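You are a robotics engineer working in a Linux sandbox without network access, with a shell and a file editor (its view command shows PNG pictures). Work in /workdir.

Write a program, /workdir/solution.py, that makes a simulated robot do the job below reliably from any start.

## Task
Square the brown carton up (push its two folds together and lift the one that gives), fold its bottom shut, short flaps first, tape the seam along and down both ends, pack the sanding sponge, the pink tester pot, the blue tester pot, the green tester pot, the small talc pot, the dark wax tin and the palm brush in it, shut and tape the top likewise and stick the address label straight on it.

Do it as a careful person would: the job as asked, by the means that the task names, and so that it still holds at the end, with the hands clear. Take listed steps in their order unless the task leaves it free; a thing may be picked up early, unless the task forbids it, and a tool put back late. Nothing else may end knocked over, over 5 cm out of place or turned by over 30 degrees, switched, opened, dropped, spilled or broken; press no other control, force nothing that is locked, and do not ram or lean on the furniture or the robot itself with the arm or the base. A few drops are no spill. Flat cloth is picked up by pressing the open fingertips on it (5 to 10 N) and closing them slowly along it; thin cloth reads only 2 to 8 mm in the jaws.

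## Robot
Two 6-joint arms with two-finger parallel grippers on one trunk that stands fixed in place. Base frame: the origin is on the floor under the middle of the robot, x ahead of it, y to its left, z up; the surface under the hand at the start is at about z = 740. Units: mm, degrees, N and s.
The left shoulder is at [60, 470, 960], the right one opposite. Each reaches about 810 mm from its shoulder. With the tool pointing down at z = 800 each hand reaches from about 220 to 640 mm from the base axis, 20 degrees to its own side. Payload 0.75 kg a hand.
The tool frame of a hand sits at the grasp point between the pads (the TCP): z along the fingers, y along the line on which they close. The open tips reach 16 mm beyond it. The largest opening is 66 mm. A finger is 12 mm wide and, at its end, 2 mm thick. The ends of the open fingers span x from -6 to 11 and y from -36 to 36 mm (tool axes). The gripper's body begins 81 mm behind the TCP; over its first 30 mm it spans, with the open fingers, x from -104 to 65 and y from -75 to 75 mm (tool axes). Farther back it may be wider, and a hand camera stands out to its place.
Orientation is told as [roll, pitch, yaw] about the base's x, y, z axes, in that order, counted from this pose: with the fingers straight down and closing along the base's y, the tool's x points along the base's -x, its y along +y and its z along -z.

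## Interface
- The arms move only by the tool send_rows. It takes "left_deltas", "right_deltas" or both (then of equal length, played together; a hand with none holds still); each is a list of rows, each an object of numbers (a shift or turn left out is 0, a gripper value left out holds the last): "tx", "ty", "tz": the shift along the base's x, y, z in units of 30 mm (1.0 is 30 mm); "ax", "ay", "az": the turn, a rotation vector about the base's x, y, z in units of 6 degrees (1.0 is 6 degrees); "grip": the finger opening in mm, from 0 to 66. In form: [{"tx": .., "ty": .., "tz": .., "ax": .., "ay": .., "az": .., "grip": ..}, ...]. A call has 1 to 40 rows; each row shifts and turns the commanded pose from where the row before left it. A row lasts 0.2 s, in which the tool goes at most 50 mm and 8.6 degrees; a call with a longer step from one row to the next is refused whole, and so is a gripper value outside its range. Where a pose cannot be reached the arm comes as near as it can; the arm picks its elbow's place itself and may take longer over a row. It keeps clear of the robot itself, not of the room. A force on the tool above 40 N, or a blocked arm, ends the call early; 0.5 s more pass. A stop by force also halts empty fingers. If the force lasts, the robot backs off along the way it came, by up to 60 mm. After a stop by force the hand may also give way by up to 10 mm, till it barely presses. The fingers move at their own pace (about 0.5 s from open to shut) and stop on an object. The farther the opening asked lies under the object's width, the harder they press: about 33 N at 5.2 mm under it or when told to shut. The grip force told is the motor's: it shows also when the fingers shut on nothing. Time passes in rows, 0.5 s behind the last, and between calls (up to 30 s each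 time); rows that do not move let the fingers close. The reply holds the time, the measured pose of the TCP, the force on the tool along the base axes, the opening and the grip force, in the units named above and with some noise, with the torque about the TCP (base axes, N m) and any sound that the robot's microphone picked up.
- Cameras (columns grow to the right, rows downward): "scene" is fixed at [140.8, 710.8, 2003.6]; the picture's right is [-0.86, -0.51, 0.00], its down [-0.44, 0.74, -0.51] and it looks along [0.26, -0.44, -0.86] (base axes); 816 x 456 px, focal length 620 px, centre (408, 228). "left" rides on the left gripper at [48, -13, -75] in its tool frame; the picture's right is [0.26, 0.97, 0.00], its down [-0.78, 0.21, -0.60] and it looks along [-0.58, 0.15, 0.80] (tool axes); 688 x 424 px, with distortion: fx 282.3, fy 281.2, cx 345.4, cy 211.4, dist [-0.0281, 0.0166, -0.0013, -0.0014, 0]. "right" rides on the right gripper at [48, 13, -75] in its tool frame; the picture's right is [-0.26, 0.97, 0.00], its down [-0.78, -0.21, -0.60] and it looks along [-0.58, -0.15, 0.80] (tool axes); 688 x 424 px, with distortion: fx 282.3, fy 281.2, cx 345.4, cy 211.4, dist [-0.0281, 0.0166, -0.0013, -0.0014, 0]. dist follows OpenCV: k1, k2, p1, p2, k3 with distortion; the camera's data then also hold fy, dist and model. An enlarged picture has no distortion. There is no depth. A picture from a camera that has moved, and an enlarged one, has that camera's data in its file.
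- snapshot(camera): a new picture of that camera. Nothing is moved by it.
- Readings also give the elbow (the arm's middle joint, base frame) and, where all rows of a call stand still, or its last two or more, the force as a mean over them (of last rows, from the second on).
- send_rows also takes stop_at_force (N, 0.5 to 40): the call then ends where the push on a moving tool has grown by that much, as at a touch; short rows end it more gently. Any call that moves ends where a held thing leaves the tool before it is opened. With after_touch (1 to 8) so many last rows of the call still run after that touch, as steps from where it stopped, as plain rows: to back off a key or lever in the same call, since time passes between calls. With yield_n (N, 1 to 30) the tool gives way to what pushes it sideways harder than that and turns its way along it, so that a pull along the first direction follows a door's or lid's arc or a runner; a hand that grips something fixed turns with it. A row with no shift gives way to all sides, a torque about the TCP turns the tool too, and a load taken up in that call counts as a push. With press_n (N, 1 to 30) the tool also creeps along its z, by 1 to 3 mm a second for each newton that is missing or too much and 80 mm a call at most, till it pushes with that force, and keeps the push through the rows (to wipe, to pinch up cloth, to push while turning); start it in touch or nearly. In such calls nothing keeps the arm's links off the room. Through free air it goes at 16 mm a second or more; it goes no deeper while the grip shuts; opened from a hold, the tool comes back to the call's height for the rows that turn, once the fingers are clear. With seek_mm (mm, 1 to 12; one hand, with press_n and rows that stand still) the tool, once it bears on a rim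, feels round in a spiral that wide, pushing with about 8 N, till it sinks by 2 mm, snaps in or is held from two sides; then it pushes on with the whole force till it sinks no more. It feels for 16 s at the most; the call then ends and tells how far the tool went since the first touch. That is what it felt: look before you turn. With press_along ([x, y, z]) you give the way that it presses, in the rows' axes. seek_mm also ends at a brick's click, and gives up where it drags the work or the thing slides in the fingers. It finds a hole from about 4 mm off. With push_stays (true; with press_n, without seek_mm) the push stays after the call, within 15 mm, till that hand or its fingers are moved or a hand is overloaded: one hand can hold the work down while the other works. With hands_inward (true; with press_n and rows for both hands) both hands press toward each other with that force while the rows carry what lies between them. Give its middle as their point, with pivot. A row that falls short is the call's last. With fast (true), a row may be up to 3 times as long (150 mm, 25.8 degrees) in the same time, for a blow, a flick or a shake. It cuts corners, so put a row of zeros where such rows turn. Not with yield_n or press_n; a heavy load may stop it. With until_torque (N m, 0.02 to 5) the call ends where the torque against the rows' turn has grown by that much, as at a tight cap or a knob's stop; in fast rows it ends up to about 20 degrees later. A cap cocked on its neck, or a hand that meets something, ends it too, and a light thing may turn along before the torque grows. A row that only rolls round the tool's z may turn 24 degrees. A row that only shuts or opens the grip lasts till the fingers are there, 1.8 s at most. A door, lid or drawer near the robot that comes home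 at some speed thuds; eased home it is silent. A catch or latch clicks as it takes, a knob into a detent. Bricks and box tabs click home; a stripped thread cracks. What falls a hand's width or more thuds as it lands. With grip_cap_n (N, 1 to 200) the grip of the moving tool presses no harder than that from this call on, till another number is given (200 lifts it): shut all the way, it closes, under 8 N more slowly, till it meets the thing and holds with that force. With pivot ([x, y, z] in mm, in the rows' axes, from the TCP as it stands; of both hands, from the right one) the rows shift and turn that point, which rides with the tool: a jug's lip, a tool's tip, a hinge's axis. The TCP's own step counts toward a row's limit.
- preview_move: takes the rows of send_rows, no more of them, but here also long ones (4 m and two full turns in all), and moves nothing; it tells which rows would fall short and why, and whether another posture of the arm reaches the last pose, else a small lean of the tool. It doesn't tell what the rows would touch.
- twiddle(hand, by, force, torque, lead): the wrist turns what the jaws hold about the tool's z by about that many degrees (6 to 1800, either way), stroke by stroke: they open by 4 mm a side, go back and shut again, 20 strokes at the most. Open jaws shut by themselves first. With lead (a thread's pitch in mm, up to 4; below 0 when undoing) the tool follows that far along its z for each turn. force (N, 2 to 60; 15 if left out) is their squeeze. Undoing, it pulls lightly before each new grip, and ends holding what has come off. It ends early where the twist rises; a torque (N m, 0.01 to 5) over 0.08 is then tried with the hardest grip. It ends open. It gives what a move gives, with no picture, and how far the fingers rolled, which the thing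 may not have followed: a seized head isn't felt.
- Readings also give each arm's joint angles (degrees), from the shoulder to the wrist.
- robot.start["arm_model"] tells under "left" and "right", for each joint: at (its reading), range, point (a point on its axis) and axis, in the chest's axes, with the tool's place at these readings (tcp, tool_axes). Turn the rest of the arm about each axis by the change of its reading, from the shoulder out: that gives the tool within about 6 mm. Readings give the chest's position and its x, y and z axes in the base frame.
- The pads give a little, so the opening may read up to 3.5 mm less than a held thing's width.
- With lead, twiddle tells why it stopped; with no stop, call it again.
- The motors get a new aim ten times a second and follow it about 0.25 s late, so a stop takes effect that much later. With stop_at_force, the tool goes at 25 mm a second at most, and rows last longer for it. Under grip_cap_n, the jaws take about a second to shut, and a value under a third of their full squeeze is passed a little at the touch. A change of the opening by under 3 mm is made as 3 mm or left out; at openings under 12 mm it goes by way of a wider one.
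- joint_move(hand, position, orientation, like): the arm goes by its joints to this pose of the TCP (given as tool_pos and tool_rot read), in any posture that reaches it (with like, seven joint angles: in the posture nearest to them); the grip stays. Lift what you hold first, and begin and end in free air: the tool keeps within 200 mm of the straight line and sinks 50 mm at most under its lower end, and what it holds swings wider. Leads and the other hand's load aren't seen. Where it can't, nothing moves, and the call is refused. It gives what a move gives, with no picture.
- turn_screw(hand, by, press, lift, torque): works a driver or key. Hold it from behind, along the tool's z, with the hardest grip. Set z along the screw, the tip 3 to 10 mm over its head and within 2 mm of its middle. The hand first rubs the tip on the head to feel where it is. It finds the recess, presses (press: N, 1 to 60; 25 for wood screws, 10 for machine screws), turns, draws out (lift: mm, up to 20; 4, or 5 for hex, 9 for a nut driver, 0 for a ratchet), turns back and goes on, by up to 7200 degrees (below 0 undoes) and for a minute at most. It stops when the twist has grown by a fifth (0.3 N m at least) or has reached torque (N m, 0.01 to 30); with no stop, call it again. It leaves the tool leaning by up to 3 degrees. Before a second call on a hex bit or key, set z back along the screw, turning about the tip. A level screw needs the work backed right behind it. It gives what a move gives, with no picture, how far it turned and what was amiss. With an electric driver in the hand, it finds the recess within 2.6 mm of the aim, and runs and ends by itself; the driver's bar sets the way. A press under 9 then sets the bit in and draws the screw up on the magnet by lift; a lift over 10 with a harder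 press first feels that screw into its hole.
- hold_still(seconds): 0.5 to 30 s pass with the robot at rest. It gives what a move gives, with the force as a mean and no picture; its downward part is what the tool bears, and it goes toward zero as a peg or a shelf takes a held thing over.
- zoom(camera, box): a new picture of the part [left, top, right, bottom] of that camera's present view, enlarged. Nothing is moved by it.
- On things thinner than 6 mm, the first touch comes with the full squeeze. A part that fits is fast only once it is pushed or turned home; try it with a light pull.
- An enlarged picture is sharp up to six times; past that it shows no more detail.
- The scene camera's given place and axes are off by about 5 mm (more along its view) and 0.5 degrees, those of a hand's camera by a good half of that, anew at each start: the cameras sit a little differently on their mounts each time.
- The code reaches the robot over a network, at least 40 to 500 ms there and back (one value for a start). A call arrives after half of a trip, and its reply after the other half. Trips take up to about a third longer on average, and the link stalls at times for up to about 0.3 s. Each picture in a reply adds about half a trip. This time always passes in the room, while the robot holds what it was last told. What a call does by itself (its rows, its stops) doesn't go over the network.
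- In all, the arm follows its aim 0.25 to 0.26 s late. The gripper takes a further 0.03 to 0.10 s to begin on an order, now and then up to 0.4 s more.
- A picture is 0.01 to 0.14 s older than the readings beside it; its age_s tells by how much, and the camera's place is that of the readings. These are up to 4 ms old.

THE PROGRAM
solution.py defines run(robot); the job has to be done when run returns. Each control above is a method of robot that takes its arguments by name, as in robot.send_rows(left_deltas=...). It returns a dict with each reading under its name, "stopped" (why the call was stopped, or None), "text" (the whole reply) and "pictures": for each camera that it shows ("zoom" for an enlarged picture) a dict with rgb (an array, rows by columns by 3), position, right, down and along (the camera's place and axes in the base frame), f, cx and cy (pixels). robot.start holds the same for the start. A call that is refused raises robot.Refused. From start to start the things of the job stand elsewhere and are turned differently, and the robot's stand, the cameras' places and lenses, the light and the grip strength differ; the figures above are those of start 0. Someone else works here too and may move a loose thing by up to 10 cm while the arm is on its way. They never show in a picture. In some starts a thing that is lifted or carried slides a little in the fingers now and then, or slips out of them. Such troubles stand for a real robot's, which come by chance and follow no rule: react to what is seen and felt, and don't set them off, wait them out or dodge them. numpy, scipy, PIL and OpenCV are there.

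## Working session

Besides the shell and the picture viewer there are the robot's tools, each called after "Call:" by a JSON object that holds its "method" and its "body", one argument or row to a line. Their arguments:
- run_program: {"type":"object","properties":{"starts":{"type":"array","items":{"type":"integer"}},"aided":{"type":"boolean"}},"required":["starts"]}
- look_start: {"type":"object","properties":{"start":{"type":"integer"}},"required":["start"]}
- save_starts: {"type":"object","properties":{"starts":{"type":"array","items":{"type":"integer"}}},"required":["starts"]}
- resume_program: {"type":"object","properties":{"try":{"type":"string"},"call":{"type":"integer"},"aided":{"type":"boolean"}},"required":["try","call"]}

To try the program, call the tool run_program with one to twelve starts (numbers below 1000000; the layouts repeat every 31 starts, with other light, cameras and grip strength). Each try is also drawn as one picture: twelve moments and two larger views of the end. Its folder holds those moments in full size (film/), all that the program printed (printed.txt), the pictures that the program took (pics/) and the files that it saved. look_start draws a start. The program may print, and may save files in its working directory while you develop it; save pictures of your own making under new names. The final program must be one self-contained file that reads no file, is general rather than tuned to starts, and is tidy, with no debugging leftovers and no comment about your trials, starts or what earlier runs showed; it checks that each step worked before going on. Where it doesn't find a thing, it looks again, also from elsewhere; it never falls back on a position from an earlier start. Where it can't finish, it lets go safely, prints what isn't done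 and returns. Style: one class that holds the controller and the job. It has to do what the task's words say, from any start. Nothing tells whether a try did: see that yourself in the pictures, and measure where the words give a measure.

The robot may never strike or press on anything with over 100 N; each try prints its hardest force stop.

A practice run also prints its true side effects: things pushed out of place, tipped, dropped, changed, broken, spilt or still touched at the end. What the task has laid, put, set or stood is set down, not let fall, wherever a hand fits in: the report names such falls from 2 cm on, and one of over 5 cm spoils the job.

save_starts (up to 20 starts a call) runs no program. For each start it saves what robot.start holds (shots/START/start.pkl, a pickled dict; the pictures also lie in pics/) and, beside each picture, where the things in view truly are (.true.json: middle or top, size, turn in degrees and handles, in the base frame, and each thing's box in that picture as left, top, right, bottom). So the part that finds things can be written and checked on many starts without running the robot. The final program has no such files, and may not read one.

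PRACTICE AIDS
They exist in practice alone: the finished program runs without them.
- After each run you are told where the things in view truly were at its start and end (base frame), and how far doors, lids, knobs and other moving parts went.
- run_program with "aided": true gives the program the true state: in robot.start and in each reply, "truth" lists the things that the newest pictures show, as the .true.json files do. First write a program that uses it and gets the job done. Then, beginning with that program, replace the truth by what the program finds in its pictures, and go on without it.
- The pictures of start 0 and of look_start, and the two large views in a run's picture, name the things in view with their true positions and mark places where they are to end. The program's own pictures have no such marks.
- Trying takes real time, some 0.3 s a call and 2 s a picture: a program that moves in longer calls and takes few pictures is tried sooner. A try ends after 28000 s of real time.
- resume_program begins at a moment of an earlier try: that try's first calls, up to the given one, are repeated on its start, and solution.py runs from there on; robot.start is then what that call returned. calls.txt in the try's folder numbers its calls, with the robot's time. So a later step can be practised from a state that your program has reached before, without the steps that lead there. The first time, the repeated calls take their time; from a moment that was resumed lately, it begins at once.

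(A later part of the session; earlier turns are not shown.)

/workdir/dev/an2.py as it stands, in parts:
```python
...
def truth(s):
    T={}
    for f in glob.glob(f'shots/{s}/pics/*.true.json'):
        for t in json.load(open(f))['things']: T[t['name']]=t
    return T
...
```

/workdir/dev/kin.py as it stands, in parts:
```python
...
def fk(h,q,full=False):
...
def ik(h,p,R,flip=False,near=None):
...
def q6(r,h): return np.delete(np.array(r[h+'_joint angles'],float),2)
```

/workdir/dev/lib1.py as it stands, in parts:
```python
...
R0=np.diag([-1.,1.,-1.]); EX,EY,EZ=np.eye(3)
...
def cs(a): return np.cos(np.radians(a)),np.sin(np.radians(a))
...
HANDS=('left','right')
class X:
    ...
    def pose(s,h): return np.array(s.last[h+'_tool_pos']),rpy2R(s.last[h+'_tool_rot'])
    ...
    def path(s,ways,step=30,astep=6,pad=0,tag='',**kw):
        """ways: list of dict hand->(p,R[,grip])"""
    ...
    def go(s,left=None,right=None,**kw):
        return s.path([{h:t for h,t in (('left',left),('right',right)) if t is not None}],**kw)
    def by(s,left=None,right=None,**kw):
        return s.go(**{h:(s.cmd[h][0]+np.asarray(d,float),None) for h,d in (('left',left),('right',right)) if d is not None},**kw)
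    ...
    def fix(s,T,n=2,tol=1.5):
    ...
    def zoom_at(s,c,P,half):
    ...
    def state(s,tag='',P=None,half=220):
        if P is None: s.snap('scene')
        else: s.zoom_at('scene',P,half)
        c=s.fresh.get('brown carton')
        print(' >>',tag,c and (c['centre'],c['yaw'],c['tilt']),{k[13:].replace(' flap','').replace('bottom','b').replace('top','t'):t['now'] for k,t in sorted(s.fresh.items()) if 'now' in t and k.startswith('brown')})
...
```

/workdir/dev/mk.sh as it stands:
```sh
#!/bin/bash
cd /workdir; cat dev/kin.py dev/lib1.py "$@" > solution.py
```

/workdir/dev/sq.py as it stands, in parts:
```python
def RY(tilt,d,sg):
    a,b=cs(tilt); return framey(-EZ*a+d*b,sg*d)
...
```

View /workdir/tmp/m.png

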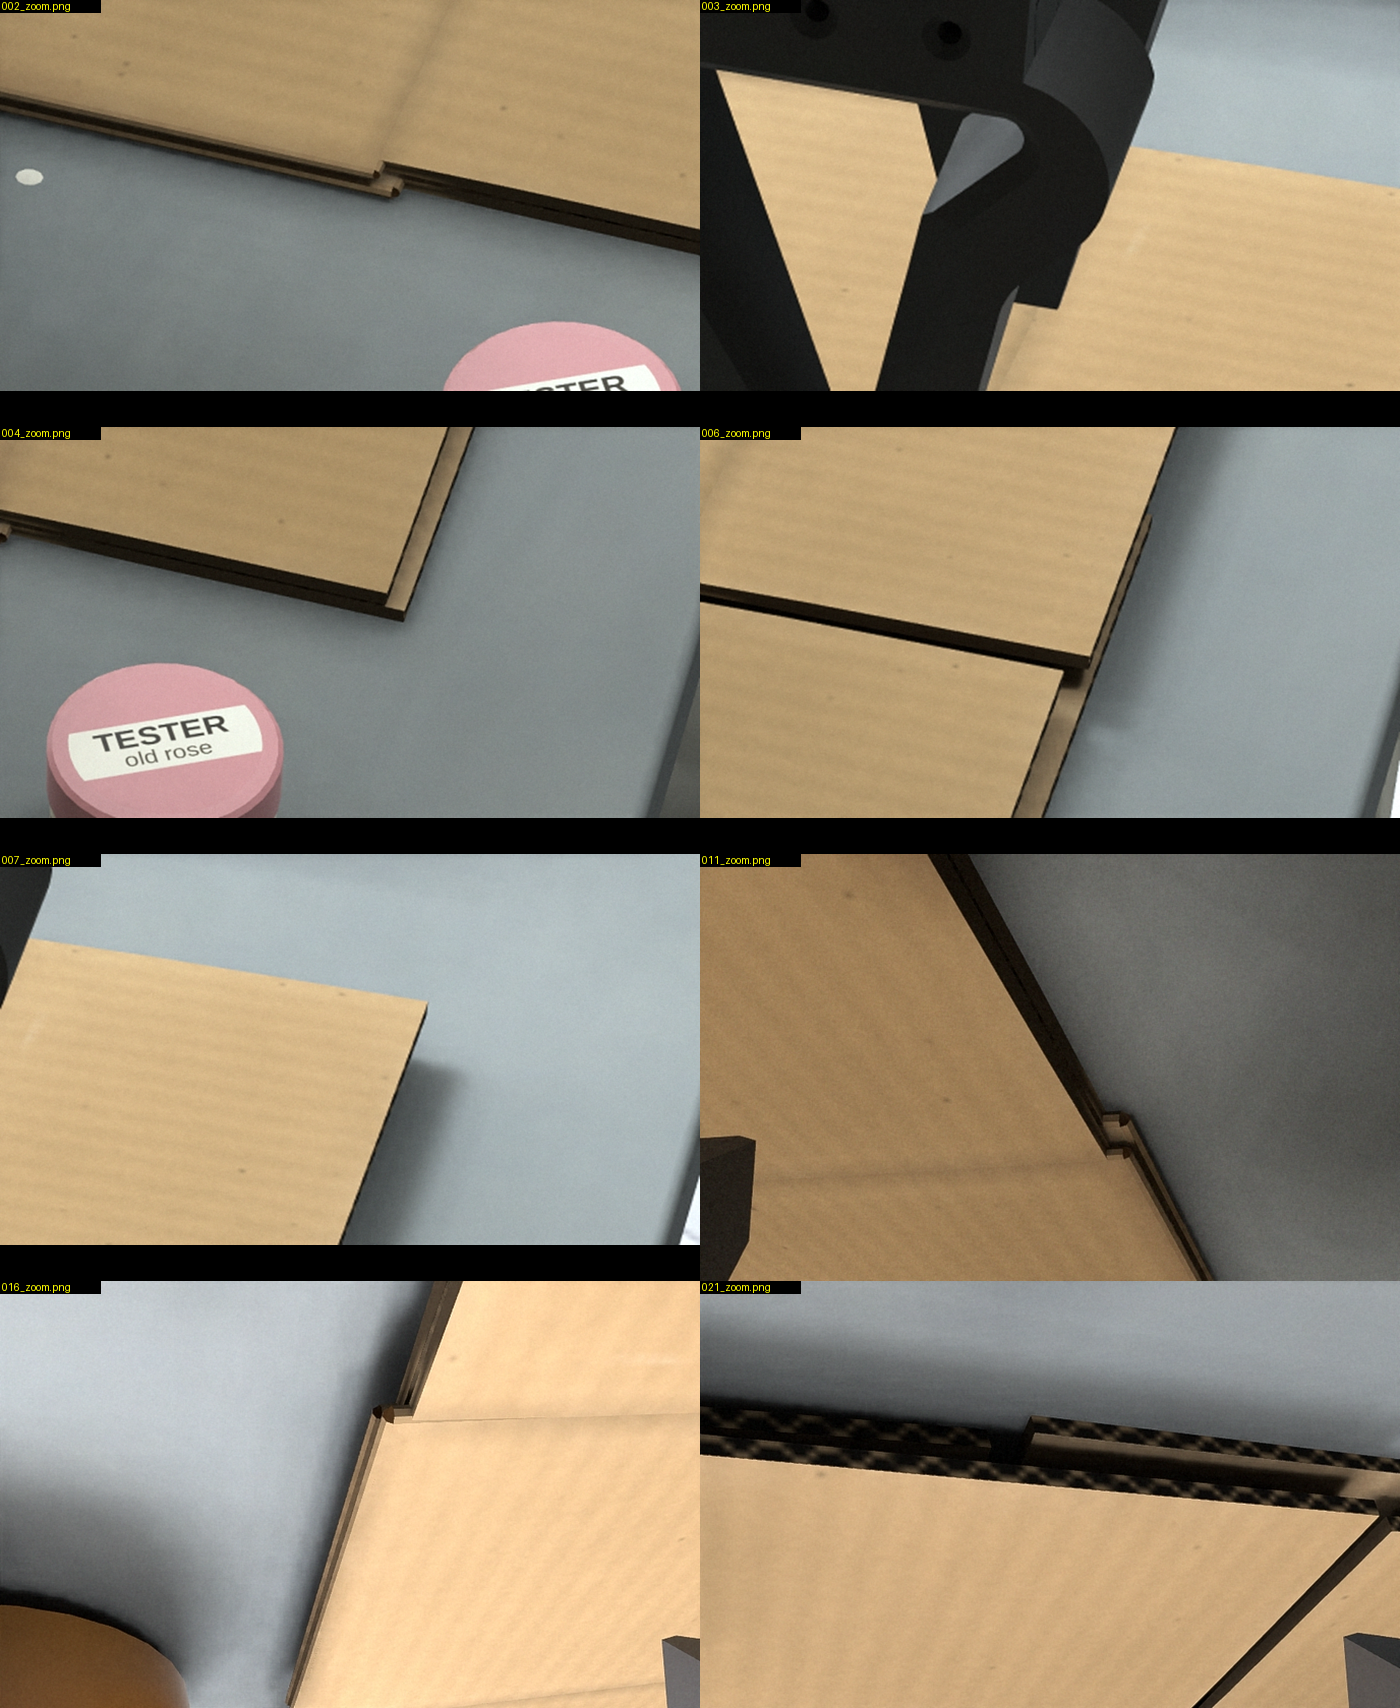

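```bash
cd /workdir; cat > dev/e.py <<'EOF'
def run(robot):
    x=X(robot)
    t=x.truth['brown carton']; c=np.array(t['centre']); c[2]=740
    u=np.array([*cs(t['yaw']),0]); v=np.cross(EZ,u)
    RL=RY(32,u,-1); RR=RY(5,-u,1)
    tl=c-135*u-25*v; tr=c+305*u-25*v
    tip=lambda p,R: (p-R[:,2]*16,R)
    x.verbose=False
    x.go(left=(*tip(tl+130*EZ,RL),0),right=(*tip(tr+130*EZ,RR),0))
    x.go(left=tip(tl+30*EZ,RL),right=tip(tr+30*EZ,RR))
    x.fix({'left':tip(tl+30*EZ,RL),'right':tip(tr+30*EZ,RR)})
    x.verbose=True
    x.by(left=[0,0,-50],step=4,stop_at_force=7,tag='touch')
    x.by(right=[0,0,-50],step=4,stop_at_force=7,tag='touch')
    x.by(left=u*15,right=-u*20,step=5)
    x.state('pushed',c+80*u)
    for F in (10,20,30,30):
        r=robot.send_rows(left_deltas=[{}]*10,right_deltas=[{}]*10,press_n=F,hands_inward=True); x.last=r
        print(F,r['stopped'],[r[h+k] for h in HANDS for k in ('_tool_pos','_contact_force')], r['text'].split('\n')[-1])
        x.state(F,c+80*u)
    for i in range(4):
        r=robot.send_rows(left_deltas=[{}]*4,right_deltas=[{'tz':0.07}]*4,press_n=30,hands_inward=True); x.last=r
        print(F,r['stopped'],[r[h+k] for h in HANDS for k in ('_tool_pos','_contact_force')])
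        x.state(F,c+80*u)
EOF
dev/mk.sh dev/sq.py dev/e.py
```

```text
(no output)
```

Call:
{"method": "run_program", "body": {
  "starts": [9],
  "aided": true
}}

```text
start 9: the program ran to its end; ended at 30 s after 24 calls; force stops 2, the hardest at 40 N; side effects: kit carton is still touched; kit carton left is still touched; picture: runs/009_start9/film.png
truly, at the start (base frame, mm): brown carton middle [427.0, 141.0, 742.0], turned -87.0 degrees; sanding sponge middle [427.0, 377.0, 752.0], turned 69.0 degrees; brown carton inside top [377.0, 139.0, 828.0], turned -87.0 degrees; pink tester pot middle [332.0, 340.0, 762.0], turned -96.0 degrees; blue tester pot middle [435.0, 478.0, 762.0], turned 137.0 degrees; green tester pot middle [331.0, 558.0, 762.0], turned 155.0 degrees; small talc pot middle [517.0, 519.0, 762.0], turned -69.0 degrees; dark wax tin middle [302.0, 414.0, 753.0], turned -56.0 degrees; palm brush middle [270.0, 278.0, 761.0], turned 70.0 degrees; address label middle [518.0, -369.0, 815.0], turned -87.0 degrees; brown carton back bottom flap middle [337.0, -34.0, 752.0], turned to 0.0 degrees (shut 90.0, open 0.0); brown carton front bottom flap middle [328.0, 136.0, 742.0], turned to 0.0 degrees (shut 90.0, open 0.0); brown carton left bottom flap middle [330.0, 171.0, 749.0], turned to 0.0 degrees (shut 90.0, open 0.0); brown carton back wall middle [436.0, -28.0, 752.0], turned to 178.0 degrees (shut 90.0, open 0.0); brown carton left wall middle [425.0, 176.0, 749.0], turned to 2.0 degrees (shut 90.0, open 0.0); brown carton back top flap middle [534.0, -23.0, 752.0], turned to 0.0 degrees (shut 90.0, open 0.0)
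truly, at the end (base frame, mm): brown carton middle [505.0, 109.0, 745.0], turned -81.0 degrees; sanding sponge middle [427.0, 377.0, 752.0], turned 69.0 degrees; brown carton inside top [454.0, 100.0, 830.0], turned -81.0 degrees; pink tester pot middle [332.0, 340.0, 762.0], turned -96.0 degrees; blue tester pot middle [435.0, 478.0, 762.0], turned 137.0 degrees; green tester pot middle [331.0, 558.0, 762.0], turned 155.0 degrees; small talc pot middle [517.0, 519.0, 762.0], turned -69.0 degrees; dark wax tin middle [302.0, 414.0, 753.0], turned -56.0 degrees; palm brush middle [270.0, 278.0, 761.0], turned 70.0 degrees; address label middle [518.0, -369.0, 815.0], turned -87.0 degrees; brown carton back wall middle [530.0, -59.0, 752.0], turned to 178.0 degrees (shut 90.0, open 0.0); red tape gun middle [502.0, -238.0, 769.0], turned -8.0 degrees; brown carton left wall middle [500.0, 143.0, 752.0], turned to 2.0 degrees (shut 90.0, open 0.0); brown carton left bottom flap middle [406.0, 129.0, 750.0], turned to -1.2 degrees (shut 90.0, open 0.0); brown carton back bottom flap middle [433.0, -74.0, 751.0], turned to -1.1 degrees (shut 90.0, open 0.0); brown carton front bottom flap middle [407.0, 94.0, 743.0], turned to 1.5 degrees (shut 90.0, open 0.0)
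truly, parts that move: brown carton back bottom flap turns from 90 (shut) to 0 (open) degrees: 0 at the start, -1.1 to 0 on the way, -1.1 at the end; brown carton front bottom flap turns from 90 (shut) to 0 (open) degrees: 0 at the start, 0 to 1.5 on the way, 1.5 at the end; brown carton left bottom flap turns from 90 (shut) to 0 (open) degrees: 0 at the start, -1.2 to 0 on the way, -1.2 at the end; brown carton back wall turns from 90 (shut) to 0 (open) degrees: 178 at the start, 175.3 to 178 on the way, 178 at the end; brown carton left wall turns from 90 (shut) to 0 (open) degrees: 2 at the start, 2 to 4.7 on the way, 2 at the end; brown carton back top flap turns from 90 (shut) to 0 (open) degrees: 0 at the start, 0 to 0 on the way, 0 at the end
, 1.0]]
 >> 10 ([432.0, 141.0, 742.0], -87.0, 0) {'back b': 0.0, 'back wall': 178.0, 'front b': 0.0, 'left b': 0.0, 'left wall': 2.0}
20 None [[403.8, 273.3, 756.3], [-13.8, 25.1, 18.1], [438.2, -152.2, 757.9], [-10.9, -25.3, 11.3]] chest axes: [[1.0, 0.0, 0.0006], [0.0, 1.0, 0.0], [-0.0006, 0.0, 1.0]]
 >> 20 ([441.0, 141.0, 742.0], -86.0, 0) {'back b': 0.0, 'back wall': 178.0, 'front b': 0.1, 'left b': 0.0, 'left wall': 2.0}
30 stopped in row 4 (left hand): the force on the tool passed its limit at 40 N (the readings are from after the stop); the commanded pose is now the measured one [[409.7, 273.0, 756.9], [0.0, 0.0, 2.1], [447.0, -153.6, 758.1], [2.2, 1.2, 1.6]] stopped in row 4 (left hand): the force on the tool passed its limit at 40 N (the readings are from after the stop); the commanded pose is now the measured one
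 >> 30 ([447.0, 140.0, 742.0], -86.0, 0) {'back b': 0.0, 'back wall': 178.0, 'front b': 0.1, 'left b': 0.0, 'left wall': 2.0}
30 stopped in row 10 (left hand): the force on the tool passed its limit at 40 N (the readings are from after the stop); the commanded pose is now the measured one [[430.2, 268.4, 757.4], [-1.3, 1.7, 3.1], [478.1, -157.0, 758.5], [7.6, 6.1, 3.1]] stopped in row 10 (left hand): the force on the tool passed its limit at 40 N (the readings are from after the stop); the commanded pose is now the measured one
 >> 30 ([472.0, 137.0, 742.0], -84.0, 0) {'back b': 0.0, 'back wall': 178.0, 'front b': 0.3, 'left b': 0.0, 'left wall': 2.0}
30 None [[436.8, 265.5, 757.9], [-9.5, 13.7, 7.8], [489.5, -158.3, 765.4], [-10.3, -17.3, 2.6]]
 >> 30 ([480.0, 135.0, 745.0], -83.0, 1) {'back b': 0.0, 'back wall': 178.0, 'front b': 0.3, 'left b': 0.0, 'left wall': 2.0}
30 None [[447.7, 260.4, 758.2], [-14.0, 25.2, 14.4], [504.8, -161.5, 771.8], [-10.2, -25.4, 2.4]]
 >> 30 ([493.0, 131.0, 747.0], -83.0, 2) {'back b': 0.0, 'back wall': 178.0, 'front b': 0.8, 'left b': -0.4, 'left wall': 2.0}
30 stopped in row 4 (right hand): the arm was blocked (hand on something outside); the commanded pose is now the measured one [[455.7, 257.6, 758.5], [-1.1, 1.4, 3.9], [517.3, -164.1, 778.8], [7.5, 5.8, 1.5]]
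 >> 30 ([502.0, 129.0, 747.0], -82.0, 2) {'back b': 0.0, 'back wall': 175.3, 'front b': 1.4, 'left b': -0.9, 'left wall': 4.7}
30 None [[456.7, 236.2, 761.5], [-8.3, 4.6, 4.6], [514.4, -139.9, 788.6], [-12.8, -9.5, 0.8]]
 >> 30 ([505.0, 109.0, 745.0], -81.0, 2) {'back b': -1.1, 'back wall': 178.0, 'front b': 1.5, 'left b': -1.2, 'left wall': 2.0}
```

```bash
cd /workdir; cat > dev/e.py <<'EOF'
def run(robot):
    x=X(robot); x.verbose=False; log=[]
    R=R0
    x.go(left=([330,400,1000],R0,0),right=([350,-60,850],R,0))
    x.go(right=([350,-60,790],R))
    # reset the commanded pose by a touch
    x.by(right=[0,0,-50],step=4,stop_at_force=7)
    p0=x.cmd['right'][0].copy()
    def rec(tag):
        r=x.go(right=(None,None),pad=4); log.append((tag,x.cmd['right'],{k:v for k,v in r.items() if k not in('pictures','truth')}))
    rec('0')
    for d in ([0,0,-10],[0,0,-20],[0,0,-30],[0,0,-40],[10,0,-40],[20,0,-40],[-10,0,-40],[-20,0,-40],[0,10,-40],[0,20,-40],[0,-10,-40],[0,-20,-40],[0,0,-40],[0,0,-20],[0,0,-5],[0,0,-50],[0,0,-60],[0,0,-70]):
        r=x.go(right=(p0+d,None),step=5)
        if r['stopped']: print(d,r['stopped']); break
        rec(str(d))
    x.go(right=(p0+[0,0,50],None))
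    pickle.dump(log,open('log.pkl','wb'))
EOF
dev/mk.sh dev/sq.py dev/e.py
```

```text
(no output)
```

Call:
{"method": "run_program", "body": {
  "starts": [9],
  "aided": true
}}

```text
start 9: the program ran to its end; ended at 60 s after 40 calls; force stops 2, the hardest at 40 N; side effects: none; picture: runs/010_start9/film.png
truly, at the start (base frame, mm): brown carton middle [427.0, 141.0, 742.0], turned -87.0 degrees; sanding sponge middle [427.0, 377.0, 752.0], turned 69.0 degrees; brown carton inside top [377.0, 139.0, 828.0], turned -87.0 degrees; pink tester pot middle [332.0, 340.0, 762.0], turned -96.0 degrees; blue tester pot middle [435.0, 478.0, 762.0], turned 137.0 degrees; green tester pot middle [331.0, 558.0, 762.0], turned 155.0 degrees; small talc pot middle [517.0, 519.0, 762.0], turned -69.0 degrees; dark wax tin middle [302.0, 414.0, 753.0], turned -56.0 degrees; palm brush middle [270.0, 278.0, 761.0], turned 70.0 degrees; address label middle [518.0, -369.0, 815.0], turned -87.0 degrees; brown carton back bottom flap middle [337.0, -34.0, 752.0], turned to 0.0 degrees (shut 90.0, open 0.0); brown carton front bottom flap middle [328.0, 136.0, 742.0], turned to 0.0 degrees (shut 90.0, open 0.0); brown carton left bottom flap middle [330.0, 171.0, 749.0], turned to 0.0 degrees (shut 90.0, open 0.0); brown carton back wall middle [436.0, -28.0, 752.0], turned to 178.0 degrees (shut 90.0, open 0.0); brown carton left wall middle [425.0, 176.0, 749.0], turned to 2.0 degrees (shut 90.0, open 0.0); brown carton back top flap middle [534.0, -23.0, 752.0], turned to 0.0 degrees (shut 90.0, open 0.0)
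truly, at the end (base frame, mm): brown carton middle [438.0, 153.0, 742.0], turned -87.0 degrees; sanding sponge middle [427.0, 377.0, 752.0], turned 69.0 degrees; brown carton inside top [389.0, 151.0, 828.0], turned -87.0 degrees; pink tester pot middle [332.0, 340.0, 762.0], turned -96.0 degrees; blue tester pot middle [435.0, 478.0, 762.0], turned 137.0 degrees; green tester pot middle [331.0, 558.0, 762.0], turned 155.0 degrees; small talc pot middle [517.0, 519.0, 762.0], turned -69.0 degrees; dark wax tin middle [302.0, 414.0, 753.0], turned -56.0 degrees; palm brush middle [270.0, 278.0, 761.0], turned 70.0 degrees; address label middle [518.0, -369.0, 815.0], turned -87.0 degrees; brown carton back bottom flap middle [347.0, -21.0, 751.0], turned to 0.4 degrees (shut 90.0, open 0.0); brown carton back wall middle [446.0, -16.0, 752.0], turned to 178.0 degrees (shut 90.0, open 0.0); brown carton back top flap middle [544.0, -12.0, 752.0], turned to 0.0 degrees (shut 90.0, open 0.0); red tape gun middle [460.0, -226.0, 769.0], turned 2.0 degrees; brown carton front bottom flap middle [339.0, 149.0, 742.0], turned to 0.1 degrees (shut 90.0, open 0.0); brown carton left bottom flap middle [342.0, 184.0, 749.0], turned to 0.0 degrees (shut 90.0, open 0.0)
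truly, parts that move: brown carton back bottom flap turns from 90 (shut) to 0 (open) degrees: 0 at the start, 0 to 0.4 on the way, 0.4 at the end; brown carton front bottom flap turns from 90 (shut) to 0 (open) degrees: 0 at the start, 0 to 0.1 on the way, 0.1 at the end; brown carton left bottom flap turns from 90 (shut) to 0 (open) degrees: 0 at the start, 0 to 0 on the way, 0 at the end; brown carton back wall turns from 90 (shut) to 0 (open) degrees: 178 at the start, 178 to 178 on the way, 178 at the end; brown carton left wall turns from 90 (shut) to 0 (open) degrees: 2 at the start, 2 to 2 on the way, 2 at the end; brown carton back top flap turns from 90 (shut) to 0 (open) degrees: 0 at the start, 0 to 0 on the way, 0 at the end
[0, 0, -70] stopped in row 2 (right hand): the force on the tool passed its limit at 40 N (the readings are from after the stop); the commanded pose is now the measured one
```

```bash
cd /workdir; d=$(ls -d runs/*|tail -1); cat dev/kin.py dev/lib1.py > dev/L.py; python3 - $d <<'EOF'
import sys,pickle; sys.path.insert(0,'dev')
from L import *
log=pickle.load(open(sys.argv[1]+'/log.pkl','rb'))
np.set_printoptions(precision=1,suppress=True,linewidth=200,formatter={'float':'{:5.1f}'.format})
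h='right'
for tag,cmd,r in log:
    q=q6(r,h); p,R,e,w,J=fk(h,q,True); qc=ik(h,*cmd,near=q)
    J=J.copy(); J[:3]/=1000
    tau=J.T@np.r_[r[h+'_contact_force'],r[h+'_wrist_torque']]
    print(f'{tag:14s}',p,'e',qc-q,'tau',tau,'F',r[h+'_contact_force'],r[h+'_wrist_torque'])
EOF
```

```text
0              [348.5 -62.1 765.3] e [  0.1   0.5  -1.2  -0.4   1.0   0.3] tau [  0.1  -0.6  -0.5  -0.0  -0.3  -0.0] F [0.1, 0.2, 0.6] [0.23, -0.2, 0.04]
[0, 0, -10]    [349.1 -61.2 764.5] e [  0.1   1.6  -1.2  -0.4   0.2   0.3] tau [ -0.0  -4.6  -0.9  -0.1   1.2  -0.0] F [-2.6, -3.9, 11.5] [-0.23, 0.11, 0.02]
[0, 0, -20]    [350.5 -59.2 764.5] e [  0.1   2.8  -1.3  -0.4  -0.2   0.3] tau [  0.3  -9.4  -1.6   0.0   2.5  -0.1] F [-6.6, -8.4, 23.8] [-0.42, 0.25, 0.07]
[0, 0, -30]    [353.0 -57.2 765.0] e [  0.2   4.0  -1.3  -0.4  -0.6   0.3] tau [  0.0  -0.1   1.0   0.1   0.6   0.0] F [-2.4, -3.3, 1.2] [0.24, -0.09, -0.02]
[0, 0, -40]    [354.0 -55.9 765.5] e [  0.2   5.2  -1.4  -0.4  -1.3   0.2] tau [ -0.0  -4.6   0.5   0.1   2.2   0.0] F [-5.7, -7.9, 13.4] [-0.25, 0.27, -0.04]
[10, 0, -40]   [358.3 -51.4 765.1] e [ -0.6   5.2  -1.7  -0.4  -0.7   0.0] tau [  0.7  -4.1   1.3   0.2   2.3  -0.0] F [-8.5, -9.5, 12.6] [0.08, -0.06, 0.01]
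[20, 0, -40]   [364.3 -48.3 764.5] e [ -1.1   5.1  -1.7  -0.6  -0.6   0.1] tau [  1.7  -4.1   1.2   0.5   2.3  -0.0] F [-10.0, -8.4, 12.4] [0.12, -0.08, 0.02]
[-10, 0, -40]  [355.6 -53.6 765.4] e [  1.1   4.6  -0.2  -0.1  -0.5  -0.0] tau [ -1.2  -5.9  -6.1  -0.3  -2.2   0.0] F [8.7, 8.3, 7.5] [-0.17, 0.21, -0.02]
[-20, 0, -40]  [348.4 -55.6 765.0] e [  1.4   4.6  -0.3   0.1  -0.5   0.0] tau [ -1.7  -6.2  -6.3  -0.4  -2.2   0.1] F [9.4, 7.7, 8.4] [-0.17, 0.23, -0.06]
[0, 10, -40]   [354.9 -44.7 765.5] e [  0.2   5.1  -1.4  -0.2  -0.8   0.1] tau [  0.1  -3.9   1.5  -0.0   2.5  -0.0] F [-7.9, -11.0, 12.4] [0.06, -0.13, 0.02]
[0, 20, -40]   [358.1 -38.5 764.9] e [  0.7   5.1  -1.7  -0.2  -0.7   0.4] tau [ -0.2  -3.9   1.4  -0.0   2.4   0.0] F [-7.2, -11.1, 12.1] [0.14, -0.03, -0.02]
[0, -10, -40]  [352.1 -53.6 765.4] e [ -0.7   4.6  -0.2  -0.5  -0.4  -0.1] tau [  0.9  -5.9  -6.0   0.3  -2.2  -0.0] F [5.2, 10.6, 7.6] [-0.18, 0.2, 0.01]
[0, -20, -40]  [350.2 -61.4 765.5] e [ -1.0   4.6   0.0  -0.7  -0.6  -0.0] tau [  1.4  -6.0  -6.2   0.5  -2.2   0.0] F [4.6, 11.3, 8.0] [-0.19, 0.2, -0.02]
[0, 0, -40]    [355.0 -56.0 764.7] e [  0.3   5.2  -1.6  -0.4  -0.8   0.5] tau [  0.1  -4.4   0.6   0.1   1.9  -0.0] F [-6.3, -8.4, 12.4] [0.14, 0.01, 0.01]
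[0, 0, -20]    [351.7 -60.6 765.8] e [  0.3   2.9  -1.2  -0.4  -0.6   0.3] tau [ -0.1   1.9   0.6  -0.0  -0.4  -0.0] F [0.5, 0.4, -4.5] [0.24, -0.12, 0.03]
[0, 0, -5]     [350.2 -61.2 777.1] e [  0.2   2.3  -0.9  -0.4  -0.8   0.3] tau [ -0.3   2.8   1.0  -0.0  -0.5  -0.0] F [1.0, 0.5, -6.4] [0.26, -0.1, 0.0]
[0, 0, -50]    [355.6 -53.7 764.7] e [  0.2   6.3  -1.5  -0.4  -1.7   0.2] tau [  0.3  -9.0  -0.5   0.1   3.1  -0.0] F [-8.5, -11.2, 24.0] [-0.37, 0.37, 0.03]
[0, 0, -60]    [358.7 -49.3 765.0] e [  0.2   7.4  -1.4  -0.4  -1.7   0.3] tau [ -0.0 -14.0  -2.0   0.1   3.7  -0.1] F [-10.4, -15.1, 35.3] [-0.39, 0.49, 0.11]
```

```bash
cd /workdir; cat >> dev/lib1.py <<'EOF'
KJ=np.array([80,235,280,60,200,40.])
def loaded(h,p,R,F,near,at=None):
    q=ik(h,p,R,near=near)
    if q is None: print('  !! no ik',h,p); return p,R
    J=fk(h,q,True)[4]; F=np.asarray(F,float)
    M=np.cross((R[:,2]*16 if at is None else at),F)/1000
    tau=J[:3].T@F/1000+J[3:].T@M
    return fk(h,q+np.degrees(tau/KJ))
def jlog(x,h):
    q=x.q(h); J=fk(h,q,True)[4].copy(); J[:3]/=1000
    tau=J.T@np.r_[x.last[h+'_contact_force'],x.last[h+'_wrist_torque']]
    qc=ik(h,*x.cmd[h],near=q)
    return f"{h[0]} e {qc-q if qc is not None else None} tau {tau} F {x.last[h+'_contact_force']}"
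EOF
cat > dev/e.py <<'EOF'
def run(robot):
    x=X(robot); x.verbose=False
    tip=lambda p,R: (p-R[:,2]*16,R)
    for tl_,tr_,lift in ((30,5,'right'),(8,5,'right'),(30,30,'right'),(5,30,'left')):
        t=x.truth['brown carton']; c=np.array(t['centre']); c[2]=740
        u=np.array([*cs(t['yaw']),0]); v=np.cross(EZ,u)
        print('=====',tl_,tr_,lift,c)
        RL=RY(tl_,u,-1); RR=RY(tr_,-u,1)
        tl=c-140*u-25*v; tr=c+310*u-25*v
        x.go(left=(*tip(tl+100*EZ,RL),0),right=(*tip(tr+100*EZ,RR),0))
        x.go(left=tip(tl+25*EZ,RL),right=tip(tr+25*EZ,RR))
        x.fix({'left':tip(tl+25*EZ,RL),'right':tip(tr+25*EZ,RR)})
        x.by(left=[0,0,-50],step=4,stop_at_force=7)
        x.by(right=[0,0,-50],step=4,stop_at_force=7)
        P={'left':x.cmd['left'][0]+u*18,'right':x.cmd['right'][0]-u*18}; RS={'left':x.cmd['left'][1],'right':x.cmd['right'][1]}
        def sq(F,dz):
            return x.go(**{h:loaded(h,P[h]+EZ*(dz if h==lift else 0),RS[h],u*F*(1 if h=='left' else -1),x.q(h)) for h in HANDS},step=6,pad=3)
        sq(0,0); sq(6,0); sq(10,0)
        for F in (12,16,20,23,26):
            r=sq(F,25)
            x.zoom_at('scene',c+80*u,220)
            a=x.fresh.get('brown carton left wall',{}).get('now') or 180-x.fresh.get('brown carton back wall',{}).get('now',999)
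            print(F,a,x.fresh.get('brown carton',{}).get('centre'),jlog(x,'left'),jlog(x,'right'),r['stopped'] or '')
            if r['stopped'] or a>4: break
        sq(5,0)
        x.go(left=(x.pose('left')[0]-u*20+EZ*5,RL),right=(x.pose('right')[0]+u*20+EZ*5,RR),step=8)
        x.by(left=[0,0,80],right=[0,0,80])
        x.state()
EOF
dev/mk.sh dev/sq.py dev/e.py
```

```text
(no output)
```

Call:
{"method": "run_program", "body": {
  "starts": [9],
  "aided": true
}}

```text
start 9: the program ran to its end; ended at 122 s after 90 calls; force stops 0; side effects: none; picture: runs/011_start9/film.png
truly, at the start (base frame, mm): brown carton middle [427.0, 141.0, 742.0], turned -87.0 degrees; sanding sponge middle [427.0, 377.0, 752.0], turned 69.0 degrees; brown carton inside top [377.0, 139.0, 828.0], turned -87.0 degrees; pink tester pot middle [332.0, 340.0, 762.0], turned -96.0 degrees; blue tester pot middle [435.0, 478.0, 762.0], turned 137.0 degrees; green tester pot middle [331.0, 558.0, 762.0], turned 155.0 degrees; small talc pot middle [517.0, 519.0, 762.0], turned -69.0 degrees; dark wax tin middle [302.0, 414.0, 753.0], turned -56.0 degrees; palm brush middle [270.0, 278.0, 761.0], turned 70.0 degrees; address label middle [518.0, -369.0, 815.0], turned -87.0 degrees; brown carton back bottom flap middle [337.0, -34.0, 752.0], turned to 0.0 degrees (shut 90.0, open 0.0); brown carton front bottom flap middle [328.0, 136.0, 742.0], turned to 0.0 degrees (shut 90.0, open 0.0); brown carton left bottom flap middle [330.0, 171.0, 749.0], turned to 0.0 degrees (shut 90.0, open 0.0); brown carton back wall middle [436.0, -28.0, 752.0], turned to 178.0 degrees (shut 90.0, open 0.0); brown carton left wall middle [425.0, 176.0, 749.0], turned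 to 2.0 degrees (shut 90.0, open 0.0); brown carton back top flap middle [534.0, -23.0, 752.0], turned to 0.0 degrees (shut 90.0, open 0.0)
truly, at the end (base frame, mm): brown carton middle [443.0, 237.0, 742.0], turned -93.0 degrees; sanding sponge middle [428.0, 407.0, 752.0], turned 76.0 degrees; brown carton inside top [393.0, 240.0, 828.0], turned -93.0 degrees; pink tester pot middle [335.0, 380.0, 762.0], turned -101.0 degrees; blue tester pot middle [435.0, 478.0, 762.0], turned 137.0 degrees; green tester pot middle [331.0, 558.0, 762.0], turned 155.0 degrees; small talc pot middle [517.0, 519.0, 762.0], turned -69.0 degrees; dark wax tin middle [302.0, 414.0, 753.0], turned -55.0 degrees; palm brush middle [269.0, 276.0, 761.0], turned 70.0 degrees; address label middle [518.0, -369.0, 815.0], turned -87.0 degrees; brown carton left wall middle [444.0, 272.0, 749.0], turned to 2.0 degrees (shut 90.0, open 0.0); brown carton left bottom flap middle [349.0, 277.0, 749.0], turned to -0.5 degrees (shut 90.0, open 0.0); red tape gun middle [461.0, -226.0, 769.0], turned 2.0 degrees; brown carton front bottom flap middle [344.0, 242.0, 742.0], turned to 0.8 degrees (shut 90.0, open 0.0); brown carton left top flap middle [539.0, 268.0, 749.0], turned to -0.4 degrees (shut 90.0, open 0.0); brown carton right wall middle [433.0, 32.0, 745.0], turned to 2.0 degrees (shut 90.0, open 0.0)
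truly, parts that move: brown carton back bottom flap turns from 90 (shut) to 0 (open) degrees: 0 at the start, -0.3 to 0 on the way, -0.3 at the end; brown carton front bottom flap turns from 90 (shut) to 0 (open) degrees: 0 at the start, 0 to 0.9 on the way, 0.8 at the end; brown carton left bottom flap turns from 90 (shut) to 0 (open) degrees: 0 at the start, -0.5 to 0.1 on the way, -0.5 at the end; brown carton back wall turns from 90 (shut) to 0 (open) degrees: 178 at the start, 173.3 to 178 on the way, 178 at the end; brown carton left wall turns from 90 (shut) to 0 (open) degrees: 2 at the start, 2 to 6.7 on the way, 2 at the end; brown carton back top flap turns from 90 (shut) to 0 (open) degrees: 0 at the start, 0 to 0 on the way, 0 at the end; brown carton left top flap turns from 90 (shut) to 0 (open) degrees: 0 at the start, -0.4 to 0 on the way, -0.4 at the end; brown carton front top flap turns from 90 (shut) to 0 (open) degrees: 0 at the start, 0 to 0.6 on the way, 0.6 at the end
': 0.8, 'left b': -0.5, 'left t': -0.4, 'left wall': 2.0}
===== 30 30 right [437. 188. 740.]
12 2.0 [438.0, 193.0, 742.0] l e [-0.3  0.1 -0.6 -1.9  0.6  1.3] tau [ 0.4  0.   1.8 -0.3  0.8  0. ] F [-5.4, 1.1, 2.5] r e [ 0.6 -0.1 -2.  -2.6  1.2  2.2] tau [-0.8  2.8  0.4 -0.2 -0.9  0. ] F [3.1, 1.6, -7.1] 
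16 2.0 [438.0, 193.0, 742.0] l e [-0.3  0.1 -0.5 -1.9  0.7  1.2] tau [ 0.7 -0.3  0.8 -0.1  0.4 -0. ] F [-3.0, -0.6, 1.8] r e [ 0.5  0.  -2.2 -2.2  0.9  1.8] tau [-0.1  3.3  1.4 -0.4 -0.2 -0. ] F [1.1, 0.9, -6.9] 
20 2.0 [438.0, 193.0, 742.0] l e [-0.4  0.1 -0.5 -1.8  0.6  0.9] tau [ 0.3 -0.4  0.2 -0.1  0.1 -0.1] F [-1.4, -0.3, 1.3] r e [ 0.6  0.  -2.3 -2.4  0.9  1.8] tau [-0.1  2.2 -0.1 -0.1 -0.7 -0.1] F [3.5, 3.5, -6.0] 
23 2.0 [438.0, 193.0, 742.0] l e [-0.1  0.  -0.5 -1.9  0.7  1. ] tau [ 0.3 -0.1  0.7 -0.3  0.2 -0.1] F [-2.4, 0.4, 1.2] r e [ 0.5  0.  -2.4 -2.1  0.9  1.6] tau [-0.4  2.6  1.1 -0.3 -0.1  0. ] F [1.2, 0.2, -5.3] 
26 2.0 [438.0, 193.0, 742.0] l e [-0.1  0.  -0.5 -1.8  0.6  1.2] tau [ 0.3  0.1  0.9 -0.1  0.4  0. ] F [-2.9, 0.5, 1.0] r e [ 0.7  0.1 -2.2 -2.3  0.8  2. ] tau [-0.8  1.8 -0.6 -0.2 -1.1 -0.1] F [4.5, 3.1, -5.4] 
 >>  ([438.0, 193.0, 742.0], -89.0, 0) {'back b': -0.3, 'back wall': 178.0, 'front b': 0.8, 'left b': -0.5, 'left wall': 2.0}
===== 5 30 left [438. 193. 740.]
12 2.0 [440.0, 213.0, 742.0] l e [-0.5 -1.2 -0.  -0.6  1.1  0.1] tau [-0.2  2.3  0.9 -0.  -0.4  0.1] F [0.7, -0.1, -7.2] r e [ 0.9  1.3 -3.2 -3.3  1.7  3.4] tau [-0.   0.2  1.9 -0.3  1.  -0. ] F [-4.0, -4.8, 2.2] 
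16 2.0 [440.0, 222.0, 742.0] l e [-0.4 -1.2  0.  -0.8  0.9  0.2] tau [-0.1  1.4  0.3 -0.2 -0.4 -0.1] F [1.1, 0.0, -4.5] r e [ 0.9  1.1 -2.8 -3.3  1.5  3.2] tau [-0.1  0.   0.9 -0.2  0.6 -0. ] F [-1.7, -2.5, 1.4] 
20 2.0 [441.0, 229.0, 742.0] l e [-0.5 -1.  -0.1 -0.6  0.9 -0. ] tau [-0.2  1.7  0.2 -0.2 -0.3 -0.1] F [2.8, -0.6, -5.0] r e [ 1.   1.  -2.9 -3.6  1.7  3.4] tau [-0.2  0.1  0.9 -0.1  0.4  0.1] F [-1.7, -2.5, 1.1] 
23 2.0 [441.0, 234.0, 742.0] l e [-0.4 -1.1  0.1 -0.7  0.8  0.2] tau [-0.1  1.9  1.4 -0.3 -0.  -0.1] F [-1.0, 1.0, -5.0] r e [ 1.   0.9 -3.1 -3.7  1.8  3.5] tau [0.3 0.8 0.4 0.  0.3 0. ] F [-0.1, 0.6, -1.2] 
26 2.0 [443.0, 237.0, 742.0] l e [-0.2 -1.   0.1 -0.9  0.8  0.4] tau [-0.4  1.5  0.2 -0.1 -0.3  0.1] F [2.3, -0.2, -4.3] r e [ 1.   0.8 -3.1 -3.5  1.8  3.5] tau [-0.2  1.4  2.2 -0.4  0.4  0. ] F [-3.4, -4.4, -1.0] 
 >>  ([443.0, 237.0, 742.0], -93.0, 0) {'front b': 0.8, 'front t': 0.6, 'left b': -0.5, 'left t': -0.4, 'left wall': 2.0}
```

```bash
cd /workdir; d=$(ls -d runs/*|tail -1); head -c -2900 $d/printed.txt | cut -c1-260
```

```text
===== 30 5 right [427. 141. 740.]
12 2.0 [424.0, 138.0, 745.0] l e [ 2.7  0.2 -1.1 -0.2  0.9  0.3] tau [-3.5 -0.   2.4 -1.2 -0.5 -0.1] F [-3.4, 13.0, 4.3] r e [ 3.4 -1.  -2.   0.2  1.1  1.6] tau [-4.6  2.9  1.6 -1.6 -0.2 -0.1] F [5.6, -8.1, -6.3] 
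16 2.0 [424.0, 137.0, 745.0] l e [ 3.5  0.1 -1.2  0.   1.1  0.3] tau [-4.6  0.7  3.3 -1.5 -0.7 -0.1] F [-3.6, 16.7, 3.4] r e [ 4.4 -1.  -2.2  0.7  0.6  1.5] tau [-5.5  3.6  3.7 -2.1  1.  -0.1] F [2.4, -13.8, -5.3] 
20 2.0 [424.0, 138.0, 746.0] l e [ 4.4  0.1 -1.2  0.3  1.2  0.4] tau [-6.  -0.1  3.2 -1.8 -1.1 -0.2] F [-3.1, 21.2, 5.9] r e [ 5.5 -1.  -2.3  1.1  0.4  1.5] tau [-6.8  2.7  2.2 -2.7  0.4 -0.2] F [7.5, -13.2, -4.6] 
23 6.7 [424.0, 137.0, 742.0] l e [ 5.1 -0.1 -1.2  0.8  1.2  0.3] tau [-6.1  1.1  5.3 -2.1 -1.  -0. ] F [-7.7, 22.8, 4.9] r e [ 6.3 -1.  -2.5  1.5  0.3  1.4] tau [-7.9  3.   2.3 -2.8  0.6 -0.1] F [9.5, -14.2, -4.8] 
 >>  ([424.0, 164.0, 792.0], -85.0, 11) {'front b': -0.0, 'front t': 0.0, 'left b': 0.1, 'left t': 0.0, 'left wall': 2.0}
===== 8 5 right [424. 164. 740.]
12 2.0 [437.0, 186.0, 742.0] l e [-0.1 -0.2 -0.1  0.1  0.9 -0.2] tau [ 0.1  0.5  1.2 -0.2  0.5 -0.1] F [-2.6, 1.5, 0.2] r e [ 0.5 -0.1 -2.3 -0.8  2.3  0.9] tau [ 0.1  1.7 -1.   0.1 -1.4  0. ] F [4.1, 4.6, -6.1] 
16 2.0 [437.0, 186.0, 742.0] l e [-0.2 -0.3 -0.1 -0.1  0.7  0.2] tau [ 0.   1.1  1.7 -0.   0.6  0.1] F [-3.1, 1.7, -1.5] r e [ 0.4 -0.1 -2.4 -0.9  2.   0.7] tau [ 0.2  1.7 -0.9 -0.  -1.  -0. ] F [4.4, 5.2, -5.2] 
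20 2.0 [437.0, 186.0, 742.0] l e [-0.2 -0.4 -0.3  0.1  0.8  0.1] tau [ 0.1  0.7  1.1 -0.2  0.5 -0.1] F [-1.4, 1.1, -0.6] r e [ 0.3 -0.2 -2.2 -0.7  1.8  0.5] tau [-0.   2.1  1.2 -0.2 -0.  -0.1] F [-0.3, -0.5, -4.4] 
23 2.0 [437.0, 186.0, 742.0] l e [-0.1 -0.5 -0.3  0.3  0.9 -0.3] tau [-0.1  0.5  0.7 -0.2  0.4
```

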